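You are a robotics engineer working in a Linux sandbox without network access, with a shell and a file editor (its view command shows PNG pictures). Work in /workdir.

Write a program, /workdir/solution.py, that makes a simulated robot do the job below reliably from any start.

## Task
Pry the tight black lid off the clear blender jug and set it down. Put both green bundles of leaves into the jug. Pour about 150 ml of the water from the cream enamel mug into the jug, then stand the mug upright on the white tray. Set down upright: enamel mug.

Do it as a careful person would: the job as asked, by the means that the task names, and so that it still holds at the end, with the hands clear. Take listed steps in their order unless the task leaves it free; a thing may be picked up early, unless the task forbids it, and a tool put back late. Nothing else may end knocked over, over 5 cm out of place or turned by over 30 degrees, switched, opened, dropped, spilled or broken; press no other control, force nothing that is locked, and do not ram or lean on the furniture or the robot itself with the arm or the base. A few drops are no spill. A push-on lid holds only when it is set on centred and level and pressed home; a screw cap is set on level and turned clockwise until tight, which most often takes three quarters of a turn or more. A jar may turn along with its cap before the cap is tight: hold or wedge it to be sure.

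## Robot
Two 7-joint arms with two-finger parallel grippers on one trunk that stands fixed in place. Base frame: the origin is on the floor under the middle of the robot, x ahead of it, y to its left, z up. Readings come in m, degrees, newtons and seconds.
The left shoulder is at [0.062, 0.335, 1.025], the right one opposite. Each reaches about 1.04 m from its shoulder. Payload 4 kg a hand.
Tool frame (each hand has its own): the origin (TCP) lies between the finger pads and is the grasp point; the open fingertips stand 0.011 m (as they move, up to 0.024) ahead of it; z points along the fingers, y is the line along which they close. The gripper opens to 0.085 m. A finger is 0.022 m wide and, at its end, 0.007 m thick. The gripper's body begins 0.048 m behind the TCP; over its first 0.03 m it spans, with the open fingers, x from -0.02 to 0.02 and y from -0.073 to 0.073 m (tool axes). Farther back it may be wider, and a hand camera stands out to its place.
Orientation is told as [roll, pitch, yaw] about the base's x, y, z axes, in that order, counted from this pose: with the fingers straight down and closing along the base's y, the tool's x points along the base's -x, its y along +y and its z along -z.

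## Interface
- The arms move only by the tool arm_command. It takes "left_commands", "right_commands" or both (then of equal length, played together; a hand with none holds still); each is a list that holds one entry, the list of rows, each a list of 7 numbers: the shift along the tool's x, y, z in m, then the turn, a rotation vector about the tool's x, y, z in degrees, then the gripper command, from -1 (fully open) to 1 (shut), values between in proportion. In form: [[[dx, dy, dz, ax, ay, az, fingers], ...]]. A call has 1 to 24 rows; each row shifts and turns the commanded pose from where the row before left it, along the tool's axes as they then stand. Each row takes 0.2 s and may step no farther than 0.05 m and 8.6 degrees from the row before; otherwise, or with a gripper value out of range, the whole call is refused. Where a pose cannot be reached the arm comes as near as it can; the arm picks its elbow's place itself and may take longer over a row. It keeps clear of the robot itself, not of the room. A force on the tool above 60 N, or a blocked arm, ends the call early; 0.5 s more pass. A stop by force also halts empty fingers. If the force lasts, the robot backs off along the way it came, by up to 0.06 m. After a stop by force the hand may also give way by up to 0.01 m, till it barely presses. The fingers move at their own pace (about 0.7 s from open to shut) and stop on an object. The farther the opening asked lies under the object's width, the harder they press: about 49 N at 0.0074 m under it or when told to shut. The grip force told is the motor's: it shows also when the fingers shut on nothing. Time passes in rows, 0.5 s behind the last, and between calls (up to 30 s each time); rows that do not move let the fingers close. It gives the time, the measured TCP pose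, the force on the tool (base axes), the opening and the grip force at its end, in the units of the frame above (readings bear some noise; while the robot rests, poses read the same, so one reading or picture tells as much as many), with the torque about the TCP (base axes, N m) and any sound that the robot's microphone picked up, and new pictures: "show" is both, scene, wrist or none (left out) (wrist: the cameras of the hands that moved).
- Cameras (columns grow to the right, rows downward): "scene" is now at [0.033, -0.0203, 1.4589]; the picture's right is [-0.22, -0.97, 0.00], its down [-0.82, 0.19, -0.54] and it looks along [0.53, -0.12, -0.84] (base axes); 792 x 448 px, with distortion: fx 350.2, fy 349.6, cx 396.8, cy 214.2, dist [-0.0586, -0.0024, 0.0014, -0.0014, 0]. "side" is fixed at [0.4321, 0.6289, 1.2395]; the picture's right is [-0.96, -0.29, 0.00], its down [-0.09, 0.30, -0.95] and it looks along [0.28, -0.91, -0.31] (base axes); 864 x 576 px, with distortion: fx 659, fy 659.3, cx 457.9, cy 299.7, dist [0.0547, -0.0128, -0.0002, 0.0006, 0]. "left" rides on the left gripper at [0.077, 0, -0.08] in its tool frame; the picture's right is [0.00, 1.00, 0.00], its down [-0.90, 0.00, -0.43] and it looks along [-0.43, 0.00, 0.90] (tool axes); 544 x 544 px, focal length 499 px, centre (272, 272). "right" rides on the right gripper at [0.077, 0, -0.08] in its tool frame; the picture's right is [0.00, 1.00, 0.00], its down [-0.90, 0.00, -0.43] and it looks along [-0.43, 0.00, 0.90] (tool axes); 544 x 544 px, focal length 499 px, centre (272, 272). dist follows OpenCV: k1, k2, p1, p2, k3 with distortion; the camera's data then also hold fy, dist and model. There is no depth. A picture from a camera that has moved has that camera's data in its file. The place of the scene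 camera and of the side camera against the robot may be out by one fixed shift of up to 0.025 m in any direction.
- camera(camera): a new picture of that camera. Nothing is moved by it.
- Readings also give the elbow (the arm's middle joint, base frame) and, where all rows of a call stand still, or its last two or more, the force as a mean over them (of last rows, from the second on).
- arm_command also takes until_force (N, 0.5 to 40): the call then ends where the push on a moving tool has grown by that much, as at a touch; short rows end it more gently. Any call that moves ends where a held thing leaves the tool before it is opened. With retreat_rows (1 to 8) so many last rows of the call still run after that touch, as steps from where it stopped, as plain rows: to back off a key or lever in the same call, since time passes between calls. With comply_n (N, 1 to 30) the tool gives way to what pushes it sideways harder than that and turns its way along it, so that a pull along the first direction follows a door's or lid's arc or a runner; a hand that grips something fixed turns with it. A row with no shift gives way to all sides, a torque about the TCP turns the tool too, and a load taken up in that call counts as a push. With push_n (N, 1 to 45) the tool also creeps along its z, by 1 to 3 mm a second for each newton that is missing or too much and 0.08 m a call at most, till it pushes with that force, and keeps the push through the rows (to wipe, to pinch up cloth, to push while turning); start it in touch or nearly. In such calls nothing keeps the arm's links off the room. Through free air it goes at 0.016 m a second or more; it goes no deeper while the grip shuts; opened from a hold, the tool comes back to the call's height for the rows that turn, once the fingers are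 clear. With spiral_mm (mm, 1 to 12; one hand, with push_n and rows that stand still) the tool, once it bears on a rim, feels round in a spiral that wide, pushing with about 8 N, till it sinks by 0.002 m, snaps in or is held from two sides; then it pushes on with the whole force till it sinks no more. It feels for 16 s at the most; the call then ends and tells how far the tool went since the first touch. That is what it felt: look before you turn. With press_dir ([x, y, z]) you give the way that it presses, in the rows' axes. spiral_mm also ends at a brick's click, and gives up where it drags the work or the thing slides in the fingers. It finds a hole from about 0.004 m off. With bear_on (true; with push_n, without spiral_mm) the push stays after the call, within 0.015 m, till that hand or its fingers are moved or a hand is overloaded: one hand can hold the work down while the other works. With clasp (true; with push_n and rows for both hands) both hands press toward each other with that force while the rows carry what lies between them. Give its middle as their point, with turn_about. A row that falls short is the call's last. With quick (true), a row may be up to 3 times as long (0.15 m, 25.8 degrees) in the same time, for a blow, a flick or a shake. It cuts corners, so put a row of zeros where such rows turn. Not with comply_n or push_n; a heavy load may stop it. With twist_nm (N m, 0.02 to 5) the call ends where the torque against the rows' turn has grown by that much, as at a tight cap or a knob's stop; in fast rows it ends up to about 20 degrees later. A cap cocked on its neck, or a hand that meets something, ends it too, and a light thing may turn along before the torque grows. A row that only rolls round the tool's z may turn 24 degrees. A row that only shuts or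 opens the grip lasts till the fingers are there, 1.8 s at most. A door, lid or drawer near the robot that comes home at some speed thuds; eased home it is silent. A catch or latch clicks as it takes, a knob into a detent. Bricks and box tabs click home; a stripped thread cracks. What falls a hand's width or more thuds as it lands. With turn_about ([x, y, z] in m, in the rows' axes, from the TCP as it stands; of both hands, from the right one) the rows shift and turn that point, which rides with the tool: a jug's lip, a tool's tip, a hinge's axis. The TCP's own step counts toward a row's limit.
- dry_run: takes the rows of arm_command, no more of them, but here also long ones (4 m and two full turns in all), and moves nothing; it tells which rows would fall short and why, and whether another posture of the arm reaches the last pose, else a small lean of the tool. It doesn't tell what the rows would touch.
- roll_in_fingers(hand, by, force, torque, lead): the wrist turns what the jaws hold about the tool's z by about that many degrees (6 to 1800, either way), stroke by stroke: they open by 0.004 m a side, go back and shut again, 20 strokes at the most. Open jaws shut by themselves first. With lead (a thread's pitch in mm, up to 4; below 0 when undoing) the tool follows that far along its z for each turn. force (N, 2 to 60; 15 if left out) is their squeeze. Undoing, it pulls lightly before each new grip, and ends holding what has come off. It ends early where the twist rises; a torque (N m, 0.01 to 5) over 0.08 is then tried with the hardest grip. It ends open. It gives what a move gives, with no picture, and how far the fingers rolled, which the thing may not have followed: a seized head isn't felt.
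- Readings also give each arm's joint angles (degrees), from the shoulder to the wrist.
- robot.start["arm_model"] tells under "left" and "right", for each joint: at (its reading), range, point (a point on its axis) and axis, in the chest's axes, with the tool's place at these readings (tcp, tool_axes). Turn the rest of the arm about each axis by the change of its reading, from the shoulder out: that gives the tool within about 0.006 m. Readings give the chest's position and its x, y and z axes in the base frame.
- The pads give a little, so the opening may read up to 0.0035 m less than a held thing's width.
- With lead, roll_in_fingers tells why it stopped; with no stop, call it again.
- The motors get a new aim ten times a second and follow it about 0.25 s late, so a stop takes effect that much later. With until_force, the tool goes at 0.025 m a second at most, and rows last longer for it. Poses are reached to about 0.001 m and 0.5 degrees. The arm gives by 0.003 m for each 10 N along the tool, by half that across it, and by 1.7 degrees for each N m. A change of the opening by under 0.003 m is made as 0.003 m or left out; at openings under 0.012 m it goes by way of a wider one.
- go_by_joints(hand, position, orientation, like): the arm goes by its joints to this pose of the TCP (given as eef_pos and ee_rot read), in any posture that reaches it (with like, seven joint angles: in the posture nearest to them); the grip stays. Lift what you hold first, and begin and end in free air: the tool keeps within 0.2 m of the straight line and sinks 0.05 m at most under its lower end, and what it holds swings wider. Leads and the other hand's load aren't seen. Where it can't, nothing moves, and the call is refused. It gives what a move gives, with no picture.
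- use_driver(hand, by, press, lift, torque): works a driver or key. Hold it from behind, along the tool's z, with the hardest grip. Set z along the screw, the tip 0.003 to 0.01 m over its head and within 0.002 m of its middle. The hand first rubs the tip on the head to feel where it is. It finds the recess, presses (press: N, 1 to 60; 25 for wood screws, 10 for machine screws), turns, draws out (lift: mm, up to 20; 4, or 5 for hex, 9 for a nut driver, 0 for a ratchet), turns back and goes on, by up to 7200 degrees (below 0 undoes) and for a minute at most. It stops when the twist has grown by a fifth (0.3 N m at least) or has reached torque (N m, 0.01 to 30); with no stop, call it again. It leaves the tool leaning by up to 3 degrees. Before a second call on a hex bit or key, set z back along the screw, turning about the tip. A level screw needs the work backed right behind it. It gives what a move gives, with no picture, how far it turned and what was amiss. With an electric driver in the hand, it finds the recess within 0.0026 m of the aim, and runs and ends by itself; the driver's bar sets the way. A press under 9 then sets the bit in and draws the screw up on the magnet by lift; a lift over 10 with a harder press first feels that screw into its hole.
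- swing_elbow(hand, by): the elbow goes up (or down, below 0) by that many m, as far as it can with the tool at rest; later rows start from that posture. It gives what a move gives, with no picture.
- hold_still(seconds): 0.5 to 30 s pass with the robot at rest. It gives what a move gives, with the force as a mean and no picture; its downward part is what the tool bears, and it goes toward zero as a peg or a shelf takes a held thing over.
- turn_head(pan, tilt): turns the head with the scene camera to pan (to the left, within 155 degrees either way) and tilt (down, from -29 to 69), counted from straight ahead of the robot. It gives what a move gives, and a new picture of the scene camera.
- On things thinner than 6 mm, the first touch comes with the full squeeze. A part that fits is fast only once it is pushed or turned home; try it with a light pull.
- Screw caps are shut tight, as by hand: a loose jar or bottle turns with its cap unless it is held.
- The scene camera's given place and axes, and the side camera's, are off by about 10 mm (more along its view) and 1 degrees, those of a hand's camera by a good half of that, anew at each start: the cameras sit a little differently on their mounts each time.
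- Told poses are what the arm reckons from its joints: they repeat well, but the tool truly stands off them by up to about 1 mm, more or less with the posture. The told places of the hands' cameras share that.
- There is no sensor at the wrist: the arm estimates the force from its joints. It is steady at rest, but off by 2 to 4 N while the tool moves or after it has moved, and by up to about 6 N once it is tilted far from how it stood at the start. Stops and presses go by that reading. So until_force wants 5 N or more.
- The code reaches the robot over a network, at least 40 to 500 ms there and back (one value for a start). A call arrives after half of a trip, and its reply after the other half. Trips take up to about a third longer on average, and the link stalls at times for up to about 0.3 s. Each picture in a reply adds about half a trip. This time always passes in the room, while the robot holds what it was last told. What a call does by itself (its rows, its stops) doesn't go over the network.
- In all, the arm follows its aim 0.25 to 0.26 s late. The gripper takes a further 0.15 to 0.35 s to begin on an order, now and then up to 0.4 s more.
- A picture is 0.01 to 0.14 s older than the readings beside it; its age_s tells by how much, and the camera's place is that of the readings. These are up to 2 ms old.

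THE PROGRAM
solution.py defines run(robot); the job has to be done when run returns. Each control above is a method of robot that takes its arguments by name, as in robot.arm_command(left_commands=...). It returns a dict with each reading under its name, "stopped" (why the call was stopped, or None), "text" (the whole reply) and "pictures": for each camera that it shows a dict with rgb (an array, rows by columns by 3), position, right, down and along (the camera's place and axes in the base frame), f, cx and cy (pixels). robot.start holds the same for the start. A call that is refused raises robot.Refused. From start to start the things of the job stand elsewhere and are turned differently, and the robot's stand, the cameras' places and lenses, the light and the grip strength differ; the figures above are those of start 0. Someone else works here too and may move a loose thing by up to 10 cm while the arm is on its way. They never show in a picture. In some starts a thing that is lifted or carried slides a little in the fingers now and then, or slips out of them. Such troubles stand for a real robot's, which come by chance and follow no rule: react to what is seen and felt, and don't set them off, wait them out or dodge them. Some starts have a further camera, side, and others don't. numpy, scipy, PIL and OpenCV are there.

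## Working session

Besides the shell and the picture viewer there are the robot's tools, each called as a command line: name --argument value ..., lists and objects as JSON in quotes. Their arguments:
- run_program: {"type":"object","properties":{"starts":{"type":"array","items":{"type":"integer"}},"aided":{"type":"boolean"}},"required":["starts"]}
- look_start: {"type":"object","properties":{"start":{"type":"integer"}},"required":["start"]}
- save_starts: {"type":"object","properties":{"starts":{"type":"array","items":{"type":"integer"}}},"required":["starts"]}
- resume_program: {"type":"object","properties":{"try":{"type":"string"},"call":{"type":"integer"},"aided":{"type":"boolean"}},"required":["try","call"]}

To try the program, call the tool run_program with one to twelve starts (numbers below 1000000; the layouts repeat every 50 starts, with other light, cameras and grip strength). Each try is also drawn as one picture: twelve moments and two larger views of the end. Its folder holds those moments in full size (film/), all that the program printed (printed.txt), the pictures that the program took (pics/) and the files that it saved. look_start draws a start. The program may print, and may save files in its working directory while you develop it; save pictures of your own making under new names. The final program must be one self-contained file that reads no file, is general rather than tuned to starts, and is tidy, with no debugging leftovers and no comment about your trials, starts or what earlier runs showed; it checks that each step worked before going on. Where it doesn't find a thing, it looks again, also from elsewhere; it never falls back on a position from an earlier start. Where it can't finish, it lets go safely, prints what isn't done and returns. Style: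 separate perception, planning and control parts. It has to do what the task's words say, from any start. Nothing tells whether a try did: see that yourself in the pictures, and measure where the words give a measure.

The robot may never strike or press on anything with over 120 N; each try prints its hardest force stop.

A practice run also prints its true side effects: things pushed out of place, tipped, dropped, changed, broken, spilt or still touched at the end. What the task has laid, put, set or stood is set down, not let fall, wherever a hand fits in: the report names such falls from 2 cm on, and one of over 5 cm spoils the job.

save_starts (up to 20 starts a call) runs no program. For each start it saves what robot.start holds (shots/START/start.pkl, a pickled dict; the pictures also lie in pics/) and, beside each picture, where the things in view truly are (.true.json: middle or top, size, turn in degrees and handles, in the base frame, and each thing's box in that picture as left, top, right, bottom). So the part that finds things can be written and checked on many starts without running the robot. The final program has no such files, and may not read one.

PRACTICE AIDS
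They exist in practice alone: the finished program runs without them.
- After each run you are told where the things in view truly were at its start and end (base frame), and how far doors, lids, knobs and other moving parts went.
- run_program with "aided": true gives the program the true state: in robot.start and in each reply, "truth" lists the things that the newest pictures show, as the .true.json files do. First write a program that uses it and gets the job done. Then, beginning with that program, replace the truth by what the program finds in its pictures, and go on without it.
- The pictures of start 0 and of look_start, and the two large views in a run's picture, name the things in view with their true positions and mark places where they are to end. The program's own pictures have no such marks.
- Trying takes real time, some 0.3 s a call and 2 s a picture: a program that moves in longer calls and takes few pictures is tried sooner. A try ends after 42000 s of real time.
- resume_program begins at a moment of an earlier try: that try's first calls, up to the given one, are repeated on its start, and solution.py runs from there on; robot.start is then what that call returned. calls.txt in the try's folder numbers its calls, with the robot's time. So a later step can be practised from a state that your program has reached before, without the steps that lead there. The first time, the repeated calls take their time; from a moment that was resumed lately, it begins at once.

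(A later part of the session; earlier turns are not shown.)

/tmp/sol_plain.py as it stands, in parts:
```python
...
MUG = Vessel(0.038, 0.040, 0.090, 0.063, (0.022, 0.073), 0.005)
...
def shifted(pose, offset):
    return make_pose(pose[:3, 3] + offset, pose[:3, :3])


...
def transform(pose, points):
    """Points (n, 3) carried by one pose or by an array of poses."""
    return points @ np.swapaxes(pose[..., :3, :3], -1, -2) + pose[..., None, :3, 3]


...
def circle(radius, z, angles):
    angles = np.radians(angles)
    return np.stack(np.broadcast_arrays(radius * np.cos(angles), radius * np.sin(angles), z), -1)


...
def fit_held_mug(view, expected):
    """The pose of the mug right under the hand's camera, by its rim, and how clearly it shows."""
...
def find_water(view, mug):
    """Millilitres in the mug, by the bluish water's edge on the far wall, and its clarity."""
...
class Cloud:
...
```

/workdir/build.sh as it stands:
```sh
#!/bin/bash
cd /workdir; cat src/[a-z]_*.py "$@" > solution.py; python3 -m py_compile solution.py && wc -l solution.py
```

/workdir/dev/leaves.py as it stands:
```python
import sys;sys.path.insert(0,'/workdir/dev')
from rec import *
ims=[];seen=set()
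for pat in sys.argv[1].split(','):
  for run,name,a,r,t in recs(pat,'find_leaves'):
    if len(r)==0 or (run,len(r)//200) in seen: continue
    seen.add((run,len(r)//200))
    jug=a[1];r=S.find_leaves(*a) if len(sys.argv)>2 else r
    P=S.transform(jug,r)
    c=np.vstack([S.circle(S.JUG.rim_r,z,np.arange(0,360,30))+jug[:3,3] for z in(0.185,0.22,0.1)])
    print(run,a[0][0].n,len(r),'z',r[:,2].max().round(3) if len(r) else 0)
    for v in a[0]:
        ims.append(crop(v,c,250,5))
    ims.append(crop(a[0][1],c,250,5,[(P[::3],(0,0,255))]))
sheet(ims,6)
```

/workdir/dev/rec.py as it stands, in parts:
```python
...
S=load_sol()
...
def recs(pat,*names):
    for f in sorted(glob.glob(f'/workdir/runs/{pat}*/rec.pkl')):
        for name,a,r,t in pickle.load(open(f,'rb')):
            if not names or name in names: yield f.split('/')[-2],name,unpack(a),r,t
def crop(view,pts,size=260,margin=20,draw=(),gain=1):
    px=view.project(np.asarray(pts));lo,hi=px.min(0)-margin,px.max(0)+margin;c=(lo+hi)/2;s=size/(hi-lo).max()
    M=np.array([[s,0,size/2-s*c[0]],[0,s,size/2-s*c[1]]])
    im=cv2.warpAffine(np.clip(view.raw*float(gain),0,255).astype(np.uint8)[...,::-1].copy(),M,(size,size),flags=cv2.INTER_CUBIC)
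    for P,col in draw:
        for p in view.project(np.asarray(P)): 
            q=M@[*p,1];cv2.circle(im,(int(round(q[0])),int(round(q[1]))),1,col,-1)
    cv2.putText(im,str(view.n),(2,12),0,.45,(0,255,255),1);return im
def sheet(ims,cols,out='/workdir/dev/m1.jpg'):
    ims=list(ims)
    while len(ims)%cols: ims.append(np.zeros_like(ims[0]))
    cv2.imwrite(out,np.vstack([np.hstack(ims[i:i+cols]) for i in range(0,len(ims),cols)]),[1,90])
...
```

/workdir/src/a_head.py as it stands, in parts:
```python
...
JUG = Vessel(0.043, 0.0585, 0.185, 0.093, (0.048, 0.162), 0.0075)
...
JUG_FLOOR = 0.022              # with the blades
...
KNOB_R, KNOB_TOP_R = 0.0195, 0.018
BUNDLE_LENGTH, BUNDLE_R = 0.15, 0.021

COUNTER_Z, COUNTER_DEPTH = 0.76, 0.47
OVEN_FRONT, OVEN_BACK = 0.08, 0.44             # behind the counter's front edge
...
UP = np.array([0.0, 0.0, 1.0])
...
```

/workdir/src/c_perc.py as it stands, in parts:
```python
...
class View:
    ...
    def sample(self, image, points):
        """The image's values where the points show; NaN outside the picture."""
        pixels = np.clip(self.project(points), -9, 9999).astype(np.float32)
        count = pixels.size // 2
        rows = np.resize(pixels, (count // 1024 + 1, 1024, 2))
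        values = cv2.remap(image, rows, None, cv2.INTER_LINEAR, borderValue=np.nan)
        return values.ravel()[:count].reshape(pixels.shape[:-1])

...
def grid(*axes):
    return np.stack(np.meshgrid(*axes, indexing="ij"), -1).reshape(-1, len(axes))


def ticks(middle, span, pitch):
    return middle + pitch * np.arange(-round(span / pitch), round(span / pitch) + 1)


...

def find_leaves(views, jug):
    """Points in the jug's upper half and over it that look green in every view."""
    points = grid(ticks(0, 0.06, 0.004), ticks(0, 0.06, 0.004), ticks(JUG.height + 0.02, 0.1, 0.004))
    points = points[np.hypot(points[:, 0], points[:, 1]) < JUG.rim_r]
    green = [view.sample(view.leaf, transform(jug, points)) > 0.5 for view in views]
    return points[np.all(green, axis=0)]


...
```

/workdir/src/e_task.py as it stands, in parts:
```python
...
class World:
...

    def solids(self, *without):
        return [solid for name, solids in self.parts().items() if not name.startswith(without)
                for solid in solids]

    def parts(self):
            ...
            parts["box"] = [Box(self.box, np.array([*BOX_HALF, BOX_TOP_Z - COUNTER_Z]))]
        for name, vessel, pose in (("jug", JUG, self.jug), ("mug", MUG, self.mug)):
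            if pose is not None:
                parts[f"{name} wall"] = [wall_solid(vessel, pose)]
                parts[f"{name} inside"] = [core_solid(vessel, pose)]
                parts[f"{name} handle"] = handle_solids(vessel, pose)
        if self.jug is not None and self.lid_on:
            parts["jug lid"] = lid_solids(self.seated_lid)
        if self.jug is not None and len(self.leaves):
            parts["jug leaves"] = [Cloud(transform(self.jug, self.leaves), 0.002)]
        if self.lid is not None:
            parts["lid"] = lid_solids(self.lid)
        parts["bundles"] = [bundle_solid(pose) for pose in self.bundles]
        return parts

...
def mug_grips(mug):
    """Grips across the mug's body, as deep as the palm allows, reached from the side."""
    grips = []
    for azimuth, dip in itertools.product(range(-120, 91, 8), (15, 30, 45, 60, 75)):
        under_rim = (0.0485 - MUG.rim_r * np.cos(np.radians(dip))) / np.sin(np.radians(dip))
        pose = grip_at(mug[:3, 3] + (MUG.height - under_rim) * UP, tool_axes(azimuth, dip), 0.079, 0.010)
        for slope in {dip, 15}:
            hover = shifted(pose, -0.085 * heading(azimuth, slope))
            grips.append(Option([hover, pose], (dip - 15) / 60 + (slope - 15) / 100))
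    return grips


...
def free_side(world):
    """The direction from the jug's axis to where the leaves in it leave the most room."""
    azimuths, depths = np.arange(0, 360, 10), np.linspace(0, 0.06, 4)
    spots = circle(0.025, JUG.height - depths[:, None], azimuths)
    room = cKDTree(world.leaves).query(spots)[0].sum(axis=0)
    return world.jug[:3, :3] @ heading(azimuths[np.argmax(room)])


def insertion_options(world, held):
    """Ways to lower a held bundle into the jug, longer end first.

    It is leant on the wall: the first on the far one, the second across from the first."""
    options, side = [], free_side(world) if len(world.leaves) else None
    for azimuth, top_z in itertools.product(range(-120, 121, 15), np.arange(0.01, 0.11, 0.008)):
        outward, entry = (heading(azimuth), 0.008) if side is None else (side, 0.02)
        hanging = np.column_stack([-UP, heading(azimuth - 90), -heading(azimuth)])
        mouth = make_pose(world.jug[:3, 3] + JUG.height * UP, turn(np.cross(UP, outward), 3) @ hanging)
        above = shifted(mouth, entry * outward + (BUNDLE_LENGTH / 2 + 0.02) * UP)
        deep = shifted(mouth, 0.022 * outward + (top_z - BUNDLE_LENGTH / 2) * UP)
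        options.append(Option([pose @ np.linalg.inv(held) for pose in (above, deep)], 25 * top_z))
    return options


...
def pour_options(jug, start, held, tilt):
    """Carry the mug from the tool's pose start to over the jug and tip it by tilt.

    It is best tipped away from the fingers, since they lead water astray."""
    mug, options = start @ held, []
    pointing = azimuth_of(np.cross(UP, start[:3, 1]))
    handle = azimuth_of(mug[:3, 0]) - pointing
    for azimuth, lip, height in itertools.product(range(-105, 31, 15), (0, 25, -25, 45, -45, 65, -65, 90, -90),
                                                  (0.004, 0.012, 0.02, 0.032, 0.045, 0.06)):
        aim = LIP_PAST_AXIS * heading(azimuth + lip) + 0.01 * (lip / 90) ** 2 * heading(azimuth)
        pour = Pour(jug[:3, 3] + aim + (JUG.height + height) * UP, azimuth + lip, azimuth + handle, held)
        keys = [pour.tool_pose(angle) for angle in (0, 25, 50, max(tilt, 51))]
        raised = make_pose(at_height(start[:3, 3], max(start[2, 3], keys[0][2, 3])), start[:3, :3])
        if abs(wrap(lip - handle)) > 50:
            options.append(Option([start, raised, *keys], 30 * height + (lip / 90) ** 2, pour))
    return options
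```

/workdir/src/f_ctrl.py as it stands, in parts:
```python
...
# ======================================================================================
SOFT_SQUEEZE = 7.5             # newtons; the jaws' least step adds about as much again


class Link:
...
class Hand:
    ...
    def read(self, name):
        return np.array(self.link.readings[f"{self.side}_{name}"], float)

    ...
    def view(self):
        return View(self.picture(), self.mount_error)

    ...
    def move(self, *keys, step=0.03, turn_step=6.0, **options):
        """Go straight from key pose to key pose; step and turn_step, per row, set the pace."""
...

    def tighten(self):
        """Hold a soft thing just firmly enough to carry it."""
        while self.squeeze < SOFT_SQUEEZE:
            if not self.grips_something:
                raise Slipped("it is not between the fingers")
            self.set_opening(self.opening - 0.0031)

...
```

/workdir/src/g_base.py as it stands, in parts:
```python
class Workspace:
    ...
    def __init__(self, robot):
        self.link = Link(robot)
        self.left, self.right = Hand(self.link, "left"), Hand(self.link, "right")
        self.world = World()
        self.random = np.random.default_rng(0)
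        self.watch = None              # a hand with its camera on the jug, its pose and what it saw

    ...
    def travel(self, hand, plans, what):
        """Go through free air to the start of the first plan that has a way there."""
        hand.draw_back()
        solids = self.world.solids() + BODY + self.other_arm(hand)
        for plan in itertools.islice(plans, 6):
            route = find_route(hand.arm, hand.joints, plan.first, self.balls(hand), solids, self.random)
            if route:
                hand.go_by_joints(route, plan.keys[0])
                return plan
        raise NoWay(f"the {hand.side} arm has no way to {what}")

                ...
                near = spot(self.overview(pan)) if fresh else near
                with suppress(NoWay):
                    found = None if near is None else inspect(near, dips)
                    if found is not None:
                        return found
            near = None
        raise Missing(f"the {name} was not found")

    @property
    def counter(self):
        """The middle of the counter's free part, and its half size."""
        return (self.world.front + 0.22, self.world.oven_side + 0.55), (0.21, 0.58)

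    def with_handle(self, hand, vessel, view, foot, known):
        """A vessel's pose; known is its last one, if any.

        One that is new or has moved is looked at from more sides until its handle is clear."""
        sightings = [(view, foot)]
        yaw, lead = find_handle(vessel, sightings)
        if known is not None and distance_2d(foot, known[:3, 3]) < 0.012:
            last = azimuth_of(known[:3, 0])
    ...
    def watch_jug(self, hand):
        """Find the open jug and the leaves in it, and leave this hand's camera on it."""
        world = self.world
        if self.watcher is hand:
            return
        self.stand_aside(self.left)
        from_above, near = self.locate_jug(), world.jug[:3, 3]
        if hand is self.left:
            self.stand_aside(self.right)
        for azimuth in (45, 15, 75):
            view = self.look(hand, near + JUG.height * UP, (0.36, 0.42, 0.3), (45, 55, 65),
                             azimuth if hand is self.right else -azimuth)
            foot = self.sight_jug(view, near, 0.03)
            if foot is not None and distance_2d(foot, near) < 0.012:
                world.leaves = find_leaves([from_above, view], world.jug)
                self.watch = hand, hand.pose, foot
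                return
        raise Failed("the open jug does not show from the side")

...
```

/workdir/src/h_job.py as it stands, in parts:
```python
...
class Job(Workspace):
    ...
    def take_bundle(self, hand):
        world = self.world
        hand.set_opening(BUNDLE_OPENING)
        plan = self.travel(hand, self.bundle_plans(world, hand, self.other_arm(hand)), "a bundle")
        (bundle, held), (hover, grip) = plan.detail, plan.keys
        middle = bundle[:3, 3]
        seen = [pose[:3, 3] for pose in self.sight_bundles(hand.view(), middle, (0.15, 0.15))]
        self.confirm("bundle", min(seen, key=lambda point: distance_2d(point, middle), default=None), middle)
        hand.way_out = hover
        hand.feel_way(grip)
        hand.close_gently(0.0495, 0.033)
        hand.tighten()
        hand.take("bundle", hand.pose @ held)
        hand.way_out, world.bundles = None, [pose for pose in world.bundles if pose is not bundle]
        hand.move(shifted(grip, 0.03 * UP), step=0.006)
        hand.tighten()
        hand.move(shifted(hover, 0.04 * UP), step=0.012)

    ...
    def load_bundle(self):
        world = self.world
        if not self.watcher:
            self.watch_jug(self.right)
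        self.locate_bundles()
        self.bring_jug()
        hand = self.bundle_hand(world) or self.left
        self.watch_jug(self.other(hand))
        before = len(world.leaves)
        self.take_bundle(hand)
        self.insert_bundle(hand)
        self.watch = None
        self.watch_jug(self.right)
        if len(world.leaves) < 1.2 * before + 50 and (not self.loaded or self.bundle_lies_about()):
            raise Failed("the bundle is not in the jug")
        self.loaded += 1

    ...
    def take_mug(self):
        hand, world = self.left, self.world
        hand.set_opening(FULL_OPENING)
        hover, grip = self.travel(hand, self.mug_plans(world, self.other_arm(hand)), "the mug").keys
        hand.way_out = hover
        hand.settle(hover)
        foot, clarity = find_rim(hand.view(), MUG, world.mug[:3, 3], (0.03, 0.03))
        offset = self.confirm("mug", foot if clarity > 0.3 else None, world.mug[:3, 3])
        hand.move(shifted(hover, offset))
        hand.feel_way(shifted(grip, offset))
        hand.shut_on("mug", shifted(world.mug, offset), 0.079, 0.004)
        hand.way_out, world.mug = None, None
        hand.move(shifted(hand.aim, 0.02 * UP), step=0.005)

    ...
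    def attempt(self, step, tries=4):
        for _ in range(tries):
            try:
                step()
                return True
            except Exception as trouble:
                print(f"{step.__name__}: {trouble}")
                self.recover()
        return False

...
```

View /workdir/dev/m1.jpg

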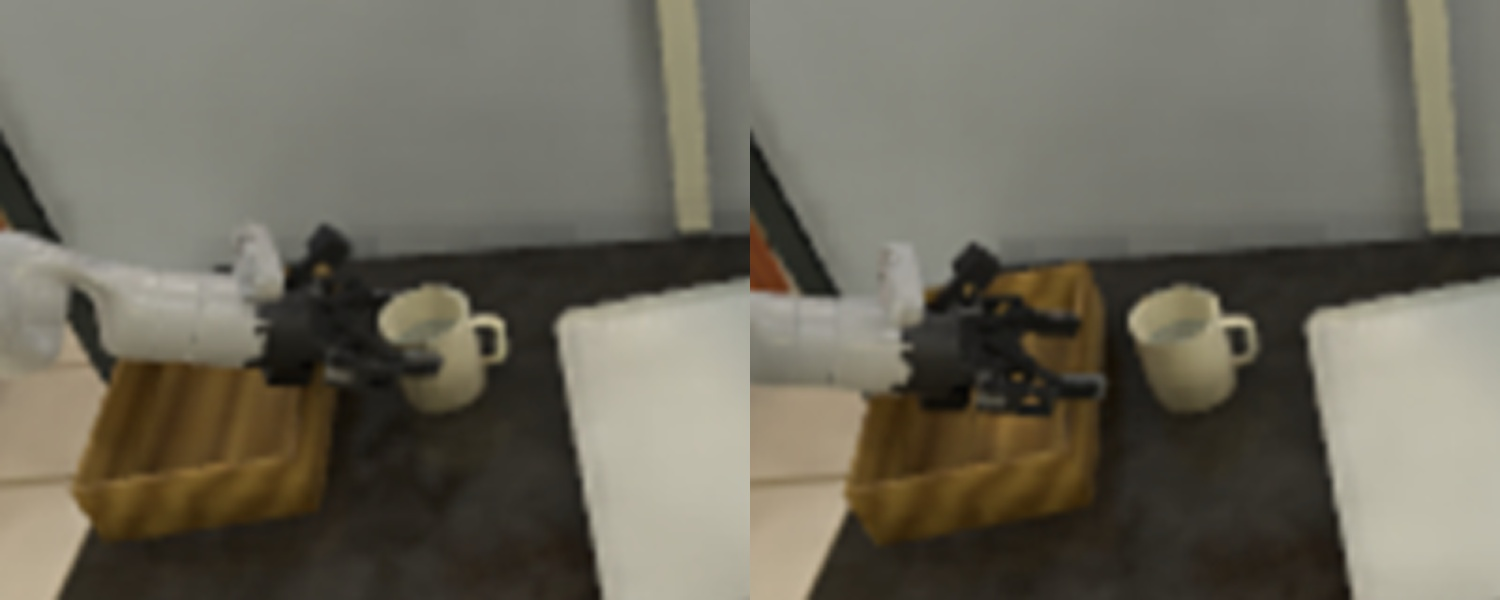

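```bash
cd /workdir; python - <<'E'
def sub(f,*pairs):
    s=open(f).read()
    for a,b in pairs:
        assert s.count(a)==1,(f,a,s.count(a))
        s=s.replace(a,b)
    open(f,'w').write(s)
sub('src/c_perc.py',('''def find_leaves(views, jug):
    """Points in the jug's upper half and over it that look green in every view."""
    points = grid(ticks(0, 0.06, 0.004), ticks(0, 0.06, 0.004), ticks(JUG.height + 0.02, 0.1, 0.004))
    points = points[np.hypot(points[:, 0], points[:, 1]) < JUG.rim_r]
    green = [view.sample(view.leaf, transform(jug, points)) > 0.5 for view in views]
    return points[np.all(green, axis=0)]
''','''def find_leaves(above, beside, jug):
    """Points in the jug's upper half and over it where there may be leaves, in the jug's frame.

    The view from beside counts only over the wall. Slivers are reflections and are left out."""
    across = ticks(0, 0.06, 0.004)
    points = grid(across, across, ticks(JUG.height, 0.08, 0.004))
    green = [view.sample(view.leaf, transform(jug, points)) > 0.5 for view in (above, beside)]
    filled = (green[0] & (green[1] | (points[:, 2] < LONE_BUNDLE_TOP))
              & (np.hypot(points[:, 0], points[:, 1]) < JUG.rim_r))
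    ball = np.linalg.norm(np.indices((7, 7, 7)) - 3, axis=0) < 3.1
    return points[ndimage.binary_opening(filled.reshape(len(across), len(across), -1), ball).ravel()]
'''))
sub('src/a_head.py',('''BUNDLE_LENGTH, BUNDLE_R = 0.15, 0.021
''','''BUNDLE_LENGTH, BUNDLE_R = 0.15, 0.021
LONE_BUNDLE_TOP = JUG_FLOOR + BUNDLE_LENGTH    # as high as a single bundle can stand in the jug
'''))
sub('src/e_task.py',('''        if self.jug is not None and len(self.leaves):
            parts["jug leaves"] = [Cloud(transform(self.jug, self.leaves), 0.002)]
''','''        if self.jug is not None and len(self.low_leaves):
            leaves = self.low_leaves if self.bundles else self.leaves
            parts["jug leaves"] = [Cloud(transform(self.jug, leaves), 0.003)]
'''),('''    def solids(self, *without):''','''    @property
    def low_leaves(self):
        return self.leaves[self.leaves[:, 2] < LONE_BUNDLE_TOP]

    def solids(self, *without):'''),
('cKDTree(world.leaves)','cKDTree(world.low_leaves)'),('if len(world.leaves) else None','if len(world.low_leaves) else None'),
('under_rim = (0.0485 -','under_rim = (0.045 -'),('0.079, 0.010)','0.079, 0.011)'),
('0.045, 0.06)):','0.045, 0.06, 0.08)):'))
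sub('src/g_base.py',('find_leaves([from_above, view], world.jug)','find_leaves(from_above, view, world.jug)'),
('''        self.watch = None              #''','''        self.setbacks = 0              # failed tries at the present step
        self.watch = None              #'''),
('''        """Go through free air to the start of the first plan that has a way there."""
''','''        """Go through free air to the start of the first plan that has a way there.

        After a setback, the plans that would come first are put last, so that it isn't repeated."""
'''),('''        for plan in itertools.islice(plans, 6):
''','''        put_last = list(itertools.islice(plans, 2 * self.setbacks))
        for plan in itertools.chain(itertools.islice(plans, 6), put_last):
'''))
sub('src/h_job.py',('before = len(world.leaves)','before = len(world.low_leaves)'),
('len(world.leaves) < 1.2 * before + 50','len(world.low_leaves) < before + 400'),
('0.079, 0.004)','0.078, 0.007)'),
('''        hand.move(shifted(grip, 0.03 * UP), step=0.006)
        hand.tighten()''','''        hand.move(shifted(grip, 0.03 * UP), step=0.006)
        hand.tighten(SLACK_SQUEEZE)'''),
('''        hand.tighten()
        self.confirm_watched''','''        hand.tighten(SLACK_SQUEEZE)
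        self.confirm_watched'''),
('        hand.tighten()\n        hand.take','        hand.tighten(SOFT_SQUEEZE)\n        hand.take'),
('''        for _ in range(tries):
''','''        for setbacks in range(tries):
            self.setbacks = setbacks
'''))
sub('src/f_ctrl.py',('''def tighten(self):''','''def tighten(self, squeeze):'''),('while self.squeeze < SOFT_SQUEEZE','while self.squeeze < squeeze'),
('''about as much again
''','''about as much again
SLACK_SQUEEZE = 5.0            # a soft grip that has eased to this is tightened anew
'''))
s=open('dev/leaves.py').read()
s=s.replace("    if len(r)==0","    if len(a)==2: a=[*a[0],a[1]]\n    if len(r)==0").replace("jug=a[1]","jug=a[2]").replace("a[0][0].n,len(r)","a[0].n,len(r),(r[:,2]<.172).sum()").replace("for v in a[0]:","for v in a[:2]:").replace("crop(a[0][1]","crop(a[1]")
open('dev/leaves.py','w').write(s)
E
python dev/leaves.py 027 new; sed -n 1,200p dev/mock.py | cut -c1-220
```

```text
027_start0 118 2669 2669 z 0.169
027_start4 96 1988 1988 z 0.169
027_start4 125 4352 4335 z 0.173
import os;os.environ['OMP_NUM_THREADS']=os.environ['OPENBLAS_NUM_THREADS']='1'
import pickle,sys,time,copy,numpy as np,traceback
sys.path.insert(0,'/workdir/dev')
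from rec import S
from scipy.spatial.transform import Rotation as R
LAY=pickle.load(open('/workdir/dev/layouts.pkl','rb'))
def variant(n):
    L=copy.deepcopy(LAY[n%30])
    if n<30: return L
    r=np.random.default_rng(n)
    for _ in range(200):
        M=copy.deepcopy(L);f=M['front']
        M['jug']=(r.uniform(f+.06,f+.28),max(L['jug'][1]+r.uniform(-.04,.04),M['side']+.075),r.uniform(-180,180))
        M['mug']=(r.uniform(f+.04,f+.33),L['mug'][1]+r.uniform(-.04,.04),r.choice([0,r.uniform(-180,180)]))
        t=np.array(L['tray']);d=np.array([r.uniform(f+.14,f+.28)-t[0],r.uniform(-.04,.04),r.uniform(-12,12)+r.choice([0,180])]);M['tray']=tuple(t+d)
        T=S.turn(S.UP,d[2])[:2,:2];M['bundles']=[(*(t[:2]+d[:2]+T@(np.array(b[:2])-t[:2])),b[2]+d[2]) for b in L['bundles']]
        w=S.World();fill(w,M)
        ok=S.clearance_along(w.jug[None],S.JUG_BALLS+[0,0,.001,0],w.solids('jug','counter'))>0.004 and w.inside_tray(w.jug[:3,3])<-.05 and w.inside_tray(w.mug[:3,3])<-.05 and S.clearance_along(w.mug[None],S.MUG_BALLS,w.s
        if ok and all(f+.03<b[0]<f+.39 for b in M['bundles']): return M
    return L
def fill(w,L):
    sp=lambda v,z:S.standing_pose(np.array([v[0],v[1],z]),v[2] if len(v)>2 else 0)
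    w.front,w.oven_side=L['front'],L['side'];w.jug=sp(L['jug'],.76);w.mug=sp(L['mug'],.76);w.tray=sp(L['tray'],.764);w.box=sp(L['box'],.76)
    w.bundles=[sp(b,.785) for b in L['bundles']];w.surveyed=True
class Robot:
    class Refused(Exception): pass
    def __init__(s,L):
        s.start=dict(L['start']);s.r=dict(s.start);s.arm={k:S.Arm(s.r['arm_model'][k],np.array(s.r['chest position'])) for k in('left','right')}
        s.q={k:np.array(s.r[k+'_joint angles'],float) for k in s.arm};s.T=0;s.calls=0
        for k in s.arm: s.put(k,s.arm[k].forward(s.q[k])[2])
        s.start=dict(s.r)
    def put(s,k,P):
        s.r[k+'_eef_pos']=P[:3,3].copy();s.r[k+'_ee_rot']=R.from_matrix(P[:3,:3]@S.Hand.LEVEL_DOWN).as_euler('xyz',degrees=True);s.r[k+'_joint angles']=s.q[k].copy();setattr(s,k,P)
    def reply(s,**k): s.calls+=1;return dict(s.r,stopped=None,pictures={'left':0,'right':0,'scene':0},**k)
    def arm_command(s,left_commands=None,right_commands=None,**o):
        k='left' if left_commands else 'right';P=getattr(s,k);bad={}
        for row in (left_commands or right_commands)[0]:
            assert np.linalg.norm(row[:3])<=.05 and np.linalg.norm(row[3:6])<=8.6
            P=P@S.make_pose(row[:3],R.from_rotvec(row[3:6],degrees=True).as_matrix());s.T+=.2
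            if np.any(row[:6]):
                s.q[k],e=s.arm[k].converge(s.q[k],P,4)
                if e>.003 or s.arm[k].slack(s.q[k])<-3: bad={'out of reach':1}
        s.r[k+'_finger_gap']=max((1-row[6])/2*.085,s.r.get(k+'_width',0));s.r[k+'_grip_force']=10*(s.r[k+'_finger_gap']>(1-row[6])/2*.085+1e-6);s.put(k,P);s.T+=.7;return s.reply(**bad)
    def go_by_joints(s,hand,position,orientation,like):
        P=S.make_pose(position,R.from_euler('xyz',orientation,degrees=True).as_matrix()@S.Hand.LEVEL_DOWN)
        q,e=s.arm[hand].converge(np.array(like),P,4);s.T+=1+np.abs(q-s.q[hand]).max()/25;s.q[hand]=q;s.put(hand,P);return s.reply()
    def camera(s,camera): return s.reply()
    def turn_head(s,**k): return s.reply()
    def hold_still(s,seconds): s.T+=seconds;return s.reply()
G={}
S.View=lambda *a:None
S.Job.calibrate=lambda s,h:s.park(h)
def locate_room(s):
    s.overview();w=s.world;fill(w,G['L']);w.surveyed=False
    s.look(s.right,np.array([w.front+.25,w.oven_side+.2,.76]),(0.58,0.64),(55,60),-15);s.look(s.left,S.at_height(w.box[:3,3],.83),(0.45,0.5),(70,60,50))
S.Job.locate_room=locate_room
S.Job.sight_jug=lambda s,v,near,span:near
S.Job.sight_tray=lambda s,v,near:s.world.tray
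S.Job.sight_bundles=lambda s,v,near,half:list(s.world.bundles)
S.find_handle=lambda ves,si:(S.azimuth_of((G['job'].world.jug if ves is S.JUG else G['job'].world.mug)[:3,0]),1)
S.find_rim=lambda v,ves,near,span:(near,1)
S.find_lid=lambda v,near,span:(near,1)
S.fit_held_mug=lambda v,e:(e,1)
S.find_water=lambda v,m:(G['ml'],1)
def leaves(views,jug):
    out=[np.zeros((0,3))]
    for p in G['in']:
        g=S.grid(S.ticks(p[0],.02,.004),S.ticks(p[1],.02,.004),S.ticks(.14,.036,.004));out.append(g[np.hypot(g[:,0]-p[0],g[:,1]-p[1])<.022])
    return np.vstack(out)
S.find_leaves=leaves
def grip(h,width):
    h.link.robot.r[h.side+'_width']=width;h.set_opening(max(width-.004,0))
S.Hand.shut_on=lambda h,load,pose,width,tol=0:(grip(h,max(width,.006)),h.take(load,pose))
S.Hand.close_gently=lambda h,*a:grip(h,.04)
S.Hand.pull_up=lambda h,l:(h.move(S.shifted(h.aim,.015*S.UP)),True)[1]
S.Hand.lower_to_touch=lambda h,d:h.move(S.shifted(h.aim,-d*S.UP))
_lg=S.Hand.let_go
def let_go(h,o):
    w=G['job'].world
    if h.load=='bundle' and h.pose[2,3]>.88: G['in'].append((np.linalg.inv(w.jug)@h.pose@h.held)[:3,3]);G['log'].append('top%.0f'%(1000*(G['in'][-1][2]+.075-.185)))
    h.link.robot.r[h.side+'_width']=0;_lg(h,o)
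S.Hand.let_go=let_go
_tm=S.Job.tip_mug
def tip(s,pour,amount,tilt):
    _tm(s,pour,amount,tilt);G['ml']=S.water_kept(tilt-3)
    if 'pour' not in G: G['pour']=1;G['log'].append('pour lip%.0f h%.0f'%(S.wrap(pour.azimuth-S.azimuth_of(np.cross(S.UP,s.left.pose[:3,1]))),1000*(pour.point[2]-s.world.jug[2,3]-.185)))
S.Job.tip_mug=tip
_cj=S.Job.carry_jug
def cj(s,t):
    a=s.world.jug;_cj(s,t);b=s.world.jug;G['log'].append('carry(%.2f,%.2f%s %.2f/%.0f)'%(b[0,3],b[1,3],' TRAY'*bool(b[2,3]>.761),*S.separation(a,b)))
S.Job.carry_jug=cj
_tb=S.Job.take_bundle
def tb(s,h):
    _tb(s,h);o=h.origin;G['log'].append('%s dip%.0f%s roll%.0f'%(h.side[0],np.degrees(np.arccos(h.held[2,0])),'f'*bool(o[2,0]<-.05),np.degrees(np.arcsin(abs(o[2,1])))))
S.Job.take_bundle=tb
_ji=S.Job.__init__
def ji(s,r): _ji(s,r);G['job']=s
S.Job.__init__=ji
S.print=lambda *a:G['log'].append('<'+' '.join(map(str,a))+'>') if not a[0].startswith(('Poured','All')) else 0
_at=S.Job.attempt
S.Job.attempt=lambda s,step,tries=1:_at(s,step,1)
def one(n):
    G.clear();G.update(L=variant(n),log=[],ml=180+(n*37)%70,**{'in':[]});r=Robot(G['L']);t=time.process_time()
    try: S.run(r)
    except Exception: G['log'].append(traceback.format_exc()[-600:])
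    w=G['job'].world
    if w.lid is not None and w.lid[2,3]>.761: G['log'].append('LIDONTRAY')
    return f"{n} T{r.T:.0f} cpu{time.process_time()-t:.0f} "+' '.join(G['log'])
if __name__=='__main__':
    from multiprocessing import Pool
    ns=eval(sys.argv[1])
    with Pool(int(os.environ.get("P",2))) as p:
        for line in p.imap(one,ns): print(line.replace('0.','.'),flush=True)
```

```bash
cd /workdir; sed -i 's/^def leaves(views,jug):/def leaves(a,b,jug):/' dev/mock.py; ./build.sh dev/overlay.py; (P=1 nohup python dev/mock.py 'range(30)' > /tmp/mock2.txt 2>&1 &); sleep 60; cat /tmp/mock2.txt
```

```text
2335 solution.py
0 T366 cpu15 carry(.59,-.24 .20/120) l dip60 roll0 top74 l dip60 roll0 top74 pour lip65 h32 carry(.60,-.44 .20/120)
1 T320 cpu13 l dip60 roll10 top58 l dip60 roll0 top74 pour lip-45 h32
2 T383 cpu16 carry(.64,-.30 .29/20) l dip60f roll0 top74 l dip60f roll0 top74 pour lip45 h32 carry(.86,-.49 .29/20)
3 T319 cpu12 l dip75f roll10 top74 l dip60 roll0 top74 pour lip90 h45
```

run_program --starts '[0,4,14,8]' --aided true

```text
start 0: the program ran to its end; ended at 751 s after 316 calls; force stops 0; side effects: spilled 14 ml or g; something was spilt; picture: runs/028_start0/film.png
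truly, at the start (base frame, m): blender jug middle [0.616, -0.455, 0.853], turned -33.0 degrees; pandan bundle middle [0.804, 0.024, 0.787], turned -176.0 degrees; pandan bundle middle [0.806, -0.036, 0.783], turned -168.0 degrees; enamel cup middle [0.596, 0.069, 0.805], turned 178.0 degrees; draining tray top [0.814, -0.113, 0.764], turned -176.0 degrees; blender lid middle [0.596, -0.442, 0.963], turned -33.0 degrees; pandan tea box middle [0.655, -0.615, 1.197], turned 0.0 degrees
truly, at the end (base frame, m): blender jug middle [0.616, -0.453, 0.853], turned -33.0 degrees; pandan bundle middle [0.578, -0.456, 0.853], turned -82.0 degrees; pandan bundle middle [0.618, -0.44, 0.853], turned -79.0 degrees; enamel cup middle [0.616, 0.074, 0.805], turned 164.0 degrees; draining tray top [0.814, -0.113, 0.764], turned -176.0 degrees; oven heat dial middle [0.585, -1.078, 1.03], turned to 0.0 degrees (shut 0.0, open 270.0); oven door middle [0.608, -0.796, 0.981], turned to 0.0 degrees (shut 0.0, open 88.0); oven timer middle [0.585, -1.078, 0.9], turned to 0.0 degrees (shut 0.0, open 270.0)
truly, parts that move: blender rotor turns from 0 (shut) to 360 (open) degrees: -0 at the start, -9.4 to -0 on the way, -6.1 at the end; oven door turns from 0 (shut) to 88 (open) degrees: 0 at the start, 0 to 0 on the way, 0 at the end; oven heat dial turns from 0 (shut) to 270 (open) degrees: 0 at the start, 0 to 0 on the way, 0 at the end; oven timer turns from 0 (shut) to 270 (open) degrees: 0 at the start, 0 to 0 on the way, 0 at the end; waffle maker lid turns from 0 (shut) to 95 (open) degrees: -0 at the start, -0 to -0 on the way, -0 at the end; waffle maker socket switch turns from -7 (shut) to 7 (open) degrees: -7 at the start, -7 to -7 on the way, -7 at the end;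 oven socket switch turns from -7 (shut) to 7 (open) degrees: 7 at the start, 7 to 7 on the way, 7 at the end; sideboard top drawer slides from 0 (shut) to 280 (open) mm: 0 at the start, 0 to 0 on the way, 0 at the end
[192] pour_water: the water's level does not show
[218] pour_water: the water's level does not show
[243] pour_water: the water's level does not show
[281] pour_water: the water's level does not show
[315] Not done: pour the water; stand the mug on the tray

start 4: the program ran to its end; ended at 424 s after 184 calls; force stops 0; side effects: none; picture: runs/028_start4/film.png
truly, at the start (base frame, m): blender jug middle [0.722, -0.35, 0.853], turned 63.0 degrees; pandan bundle middle [0.833, 0.035, 0.787], turned 100.0 degrees; pandan bundle middle [0.774, 0.027, 0.783], turned 108.0 degrees; enamel cup middle [0.789, 0.25, 0.805], turned -84.0 degrees; draining tray top [0.698, 0.011, 0.764], turned 100.0 degrees; pandan tea box middle [0.655, -0.615, 1.197], turned 0.0 degrees; oven door middle [0.608, -0.796, 0.981], turned to 0.0 degrees (shut 0.0, open 88.0)
truly, at the end (base frame, m): blender jug middle [0.722, -0.349, 0.853], turned 67.0 degrees; pandan bundle middle [0.727, -0.35, 0.855], turned 110.0 degrees; pandan bundle middle [0.693, -0.383, 0.849], turned 151.0 degrees; enamel cup middle [0.731, 0.024, 0.809], turned -59.0 degrees; draining tray top [0.698, 0.011, 0.764], turned 100.0 degrees; oven heat dial middle [0.585, -1.078, 1.03], turned to 0.0 degrees (shut 0.0, open 270.0); oven door middle [0.608, -0.796, 0.981], turned to 0.0 degrees (shut 0.0, open 88.0); oven timer middle [0.585, -1.078, 0.9], turned to 0.0 degrees (shut 0.0, open 270.0)
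truly, parts that move: oven door turns from 0 (shut) to 88 (open) degrees: 0 at the start, 0 to 0 on the way, 0 at the end; oven heat dial turns from 0 (shut) to 270 (open) degrees: 0 at the start, 0 to 0 on the way, 0 at the end; oven timer turns from 0 (shut) to 270 (open) degrees: 0 at the start, 0 to 0 on the way, 0 at the end; waffle maker lid turns from 0 (shut) to 95 (open) degrees: -0 at the start, -0 to -0 on the way, -0 at the end; blender rotor turns from 0 (shut) to 360 (open) degrees: -0 at the start, -0 to 7.1 on the way, 2.6 at the end; waffle maker socket switch turns from -7 (shut) to 7 (open) degrees: -7 at the start, -7 to -7 on the way, -7 at the end; oven socket switch turns from -7 (shut) to 7 (open) degrees: 7 at the start, 7 to 7 on the way, 7 at the end; sideboard top drawer slides from 0 (shut) to 280 (open) mm: 0 at the start, 0 to 0 on the way, 0 at the end
[168] Poured about 151 ml.
[184] All done.

start 14: the program ran to its end; ended at 586 s after 260 calls; force stops 0; side effects: none; picture: runs/028_start14/film.png
truly, at the start (base frame, m): blender jug middle [0.796, -0.357, 0.853], turned -99.0 degrees; pandan bundle middle [0.866, -0.066, 0.787], turned 51.0 degrees; pandan bundle middle [0.821, -0.027, 0.783], turned 59.0 degrees; enamel cup middle [0.657, 0.336, 0.805], turned -83.0 degrees; draining tray top [0.759, 0.019, 0.764], turned 52.0 degrees; pandan tea box middle [0.705, -0.565, 1.197], turned 0.0 degrees; oven door middle [0.658, -0.746, 0.981], turned to 0.0 degrees (shut 0.0, open 88.0)
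truly, at the end (base frame, m): blender jug middle [0.797, -0.354, 0.853], turned -100.0 degrees; pandan bundle middle [0.796, -0.308, 0.855], turned -168.0 degrees; pandan bundle middle [0.815, -0.349, 0.854], turned 72.0 degrees; enamel cup middle [0.741, 0.063, 0.809], turned -95.0 degrees; draining tray top [0.759, 0.019, 0.764], turned 52.0 degrees; oven heat dial middle [0.635, -1.028, 1.03], turned to 0.0 degrees (shut 0.0, open 270.0)
truly, parts that move: oven door turns from 0 (shut) to 88 (open) degrees: 0 at the start, 0 to 0 on the way, 0 at the end; oven heat dial turns from 0 (shut) to 270 (open) degrees: 0 at the start, 0 to 0 on the way, 0 at the end; waffle maker lid turns from 0 (shut) to 95 (open) degrees: -0 at the start, -0 to -0 on the way, -0 at the end; blender rotor turns from 0 (shut) to 360 (open) degrees: 0 at the start, 0 to 2.7 on the way, 2.7 at the end; waffle maker socket switch turns from -7 (shut) to 7 (open) degrees: -7 at the start, -7 to -7 on the way, -7 at the end; sideboard top drawer slides from 0 (shut) to 280 (open) mm: 0 at the start, 0 to 0 on the way, 0 at the end; oven socket switch turns from -7 (shut) to 7 (open) degrees: 7 at the start, 7 to 7 on the way, 7 at the end; sideboard middle drawer slides from 0 (shut) to 280 (open) mm: 0 at the start, 0 to 0 on the way, 0 at the end
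[168] pour_water: the jug is not where it was
[222] Poured about 146 ml.
[260] All done.

start 8: the program ran to its end; ended at 735 s after 329 calls; force stops 0; side effects: none; picture: runs/028_start8/film.png
truly, at the start (base frame, m): blender jug middle [0.708, -0.441, 0.853], turned -172.0 degrees; pandan bundle middle [0.903, -0.087, 0.787], turned 101.0 degrees; pandan bundle middle [0.845, -0.095, 0.783], turned 109.0 degrees; enamel cup middle [0.726, 0.162, 0.805], turned -59.0 degrees; draining tray top [0.769, -0.113, 0.764], turned 101.0 degrees
truly, at the end (base frame, m): blender jug middle [0.707, -0.435, 0.853], turned 177.0 degrees; pandan bundle middle [0.752, -0.419, 0.889], turned 15.0 degrees; pandan bundle middle [0.721, -0.448, 0.845], turned 155.0 degrees; enamel cup middle [0.793, -0.1, 0.809], turned -53.0 degrees; draining tray top [0.769, -0.113, 0.764], turned 101.0 degrees; oven heat dial middle [0.635, -1.028, 1.03], turned to 0.0 degrees (shut 0.0, open 270.0)
truly, parts that move: oven door turns from 0 (shut) to 88 (open) degrees: 0 at the start, 0 to 0 on the way, 0 at the end; oven heat dial turns from 0 (shut) to 270 (open) degrees: 0 at the start, 0 to 0 on the way, 0 at the end; blender rotor turns from 0 (shut) to 360 (open) degrees: -0 at the start, -0 to 8.6 on the way, 8.6 at the end; waffle maker lid turns from 0 (shut) to 95 (open) degrees: -0 at the start, -0 to -0 on the way, -0 at the end; waffle maker socket switch turns from -7 (shut) to 7 (open) degrees: -7 at the start, -7 to -7 on the way, -7 at the end; sideboard top drawer slides from 0 (shut) to 280 (open) mm: 0 at the start, 0 to 0 on the way, 0 at the end; oven socket switch turns from -7 (shut) to 7 (open) degrees: 7 at the start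, 7 to 7 on the way, 7 at the end; oven timer turns from 0 (shut) to 270 (open) degrees: 0 at the start, 0 to 0 on the way, 0 at the end
[109] load_bundle: stopped (left hand): the held thing left the tool; the commanded pose is now the measured one
[234] pour_water: the water's level does not show
[258] pour_water: the water's level does not show
[290] Poured about 143 ml.
[329] All done.
```

```bash
cd /workdir; cat /tmp/mock2.txt | tail -n +5 | grep -E "<|Trace" | cut -c1-250; wc -l /tmp/mock2.txt; for r in 0 4 14 8; do echo "--- $r"; grep -E "fit_held|find_water|PRINT|reach pour|== tip" runs/028_start$r/log.txt | sed -E 's/ +/ /g; s/0\.([0-9])/.\1/g; s/P\([^)]*\), //g; s/\[view[0-9]+, P\([^)]*\)\]//' | cut -c1-170 | head -24; done
```

```text
15 T397 cpu19 carry(.60,-.21 .12/80) l dip60 roll10 top58 l dip60 roll0 top74 pour lip-65 h32 <stand_mug: the left arm has no way to the tray> carry(.70,-.27 .12/80) <Not done: stand the mug on the tray>
30 /tmp/mock2.txt
--- 0
[167 t=350] fit_held_mug  -> [.3802]
[167 t=350] find_water  -> [147.9, .05036]
[167 t=350] reach pour plan c=2.11 [P(.597,-.220,1.019 x@19 z@-75/23)] q=[ 44. 42. 4. 107. -87. -30. 46.] pour az50 pt[ .6124 -.2057 .977 ]
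[171 t=362] fit_held_mug  -> [.2824]
[171 t=362] find_water  -> [261.5, .1127]
[172 t=362] == tip_mug
[181 t=397] fit_held_mug  -> [.3029]
[181 t=397] find_water  -> [231.4, .03484]
[182 t=397] == tip_mug
[192 t=437] fit_held_mug  -> [.3323]
[192 t=437] find_water  -> [133.3, .008355]
[192 t=437] PRINT pour_water: the water's level does not show
[218 t=503] fit_held_mug  -> [.3923]
[218 t=503] find_water  -> [67.95, .009194]
[218 t=503] PRINT pour_water: the water's level does not show
[243 t=565] fit_held_mug  -> [.3776]
[243 t=565] find_water  -> [218.5, .008165]
[243 t=565] PRINT pour_water: the water's level does not show
[269 t=628] fit_held_mug  -> [.3798]
[269 t=628] find_water  -> [76.55, .08414]
[269 t=628] reach pour plan c=1.92 [P(.592,-.219,1.020 x@-89 z@16/40)] q=[ 48. 49. 5. 111. -65. -46. 19.] pour az-105 pt[ .5921 -.2381 .977 ]
[273 t=641] fit_held_mug  -> [.4256]
[273 t=641] find_water  -> [63.65, .02121]
[274 t=641] == tip_mug
--- 4
[141 t=293] fit_held_mug  -> [.4779]
[141 t=293] find_water  -> [212.5, .1105]
[141 t=293] reach pour plan c=3.42 [P(.707,-.383,1.048 x@19 z@-69/7)] q=[-18. 71. -3. 48. -62. 74. 115.] pour az45 pt[ .731 -.3648 1.005 ]
[146 t=310] fit_held_mug  -> [.6235]
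[146 t=310] find_water  -> [212.5, .1242]
[147 t=310] == tip_mug
[154 t=336] fit_held_mug  -> [.6269]
[154 t=336] find_water  -> [88.6, .1036]
[155 t=336] == tip_mug
[161 t=358] fit_held_mug  -> [.6259]
[161 t=358] find_water  -> [74.83, .08468]
[162 t=358] == tip_mug
[168 t=378] fit_held_mug  -> [.6279]
[168 t=378] find_water  -> [61.07, .08045]
[168 t=378] PRINT Poured about 151 ml.
[184 t=424] PRINT All done.
--- 14
[162 t=343] fit_held_mug  -> [.5529]
[162 t=343] find_water  -> [206.4, .148]
[162 t=343] reach pour plan c=2.79 [P(.654,-.170,1.030 x@1 z@-89/3)] q=[-49. 71. -30. 83. -55. 61. 140.] pour az15 pt[ .685 -.1674 .99 ]
[167 t=360] fit_held_mug  -> [.5291]
[167 t=360] find_water  -> [207.3, .1672]
[168 t=360] PRINT pour_water: the jug is not where it was
[193 t=418] fit_held_mug  -> [.507]
[193 t=418] find_water  -> [208.2, .1188]
[193 t=418] reach pour plan c=2.96 [P(.657,-.168,1.017 x@-11 z@-100/6)] q=[-30. 60. -3. 78. -60. 73. 136.] pour az15 pt[ .6835 -.1669 .977 ]
[198 t=434] fit_held_mug  -> [.5364]
[198 t=434] find_water  -> [21.7, .1]
[199 t=434] == tip_mug
[206 t=459] fit_held_mug  -> [.4721]
[206 t=459] find_water  -> [114.4, .02378]
[207 t=459] == tip_mug
[214 t=483] fit_held_mug  -> [.4672]
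[214 t=483] find_water  -> [77.42, .05789]
[215 t=483] == tip_mug
[222 t=506] fit_held_mug  -> [.4754]
[222 t=506] find_water  -> [6.21, .03298]
[222 t=506] PRINT Poured about 146 ml.
[260 t=586] PRINT All done.
--- 8
[109 t=208] PRINT load_bundle: stopped (left hand): the held thing left the tool; the commanded pose is now the measured one
[206 t=426] fit_held_mug  -> [.5421]
[206 t=426] find_water  -> [206.4, .1301]
[206 t=426] reach pour plan c=2.82 [P(.664,-.325,1.050 x@-117 z@-27/27)] q=[-20. 73. -28. 52. -35. 70. 113.] pour az-140 pt[ .6425 -.3463 1.005 ]
[210 t=441] fit_held_mug  -> [.5849]
[210 t=441] find_water  -> [209, .1565]
[211 t=441] == tip_mug
[218 t=467] fit_held_mug  -> [.582]
[218 t=467] find_water  -> [105.8, .08647]
[219 t=467] == tip_mug
[226 t=491] fit_held_mug  -> [.5883]
[226 t=491] find_water  -> [75.69, .079]
[227 t=491] == tip_mug
[234 t=514] fit_held_mug  -> [.584]
[234 t=514] find_water  -> [89.46, .0134]
[234 t=514] PRINT pour_water: the water's level does not show
[258 t=570] fit_held_mug  -> [.5604]
[258 t=570] find_water  -> [31.83, .01708]
[258 t=570] PRINT pour_water: the water's level does not show
[285 t=634] fit_held_mug  -> [.573]
[285 t=634] find_water  -> [63.65, .1019]
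[285 t=634] reach pour plan c=2.76 [P(.648,-.337,1.050 x@12 z@-78/27)] q=[ -7. 53. -4. 98. 74. -44. -31.] pour az35 pt[ .6735 -.3225 1.005 ]
[290 t=650] fit_held_mug  -> [.5947]
[290 t=650] find_water  -> [63.65, .07132]
```

```bash
cd /workdir; cat > dev/water.py <<'E'
import sys;sys.path.insert(0,'/workdir/dev')
from rec import *
ims=[]
for pat in sys.argv[1].split(','):
  pat,_,sel=pat.partition(':');sel=[int(x) for x in sel.split('+') if x]
  for run,name,a,r,t in recs(pat,'find_water'):
    v,mug=a[:2]
    if sel and v.n not in sel: continue
    if len(sys.argv)>4:
        mug=S.fit_held_mug(v,mug)[0];r=S.find_water(v,mug)
    rim=S.transform(mug,S.circle(S.MUG.rim_r,.09,np.arange(0,360,20)))
    d=r[0]/1e6/np.pi/.037**2+.003
    lev=S.transform(mug,np.array([[0,0,d]]))+S.circle(.037,0,np.arange(0,360,20))
    g=min(200/np.percentile(v.raw,95),2.5)
    im=crop(v,rim,int(sys.argv[3]),12,[(rim,(0,0,255)),(lev,(0,255,0))],g)
    cv2.putText(im,f'{run[9:]} {r[0]:.0f} {r[1]:.2f}',(40,12),0,.45,(0,255,255),1);ims.append(im)
sheet(ims,int(sys.argv[2]))
E
python dev/water.py 028_start0:167+171+181+192+218+269+273,028_start8:206+226+234+258+290,028_start14:198+206+222 5 310
```

```text
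(no output)
```

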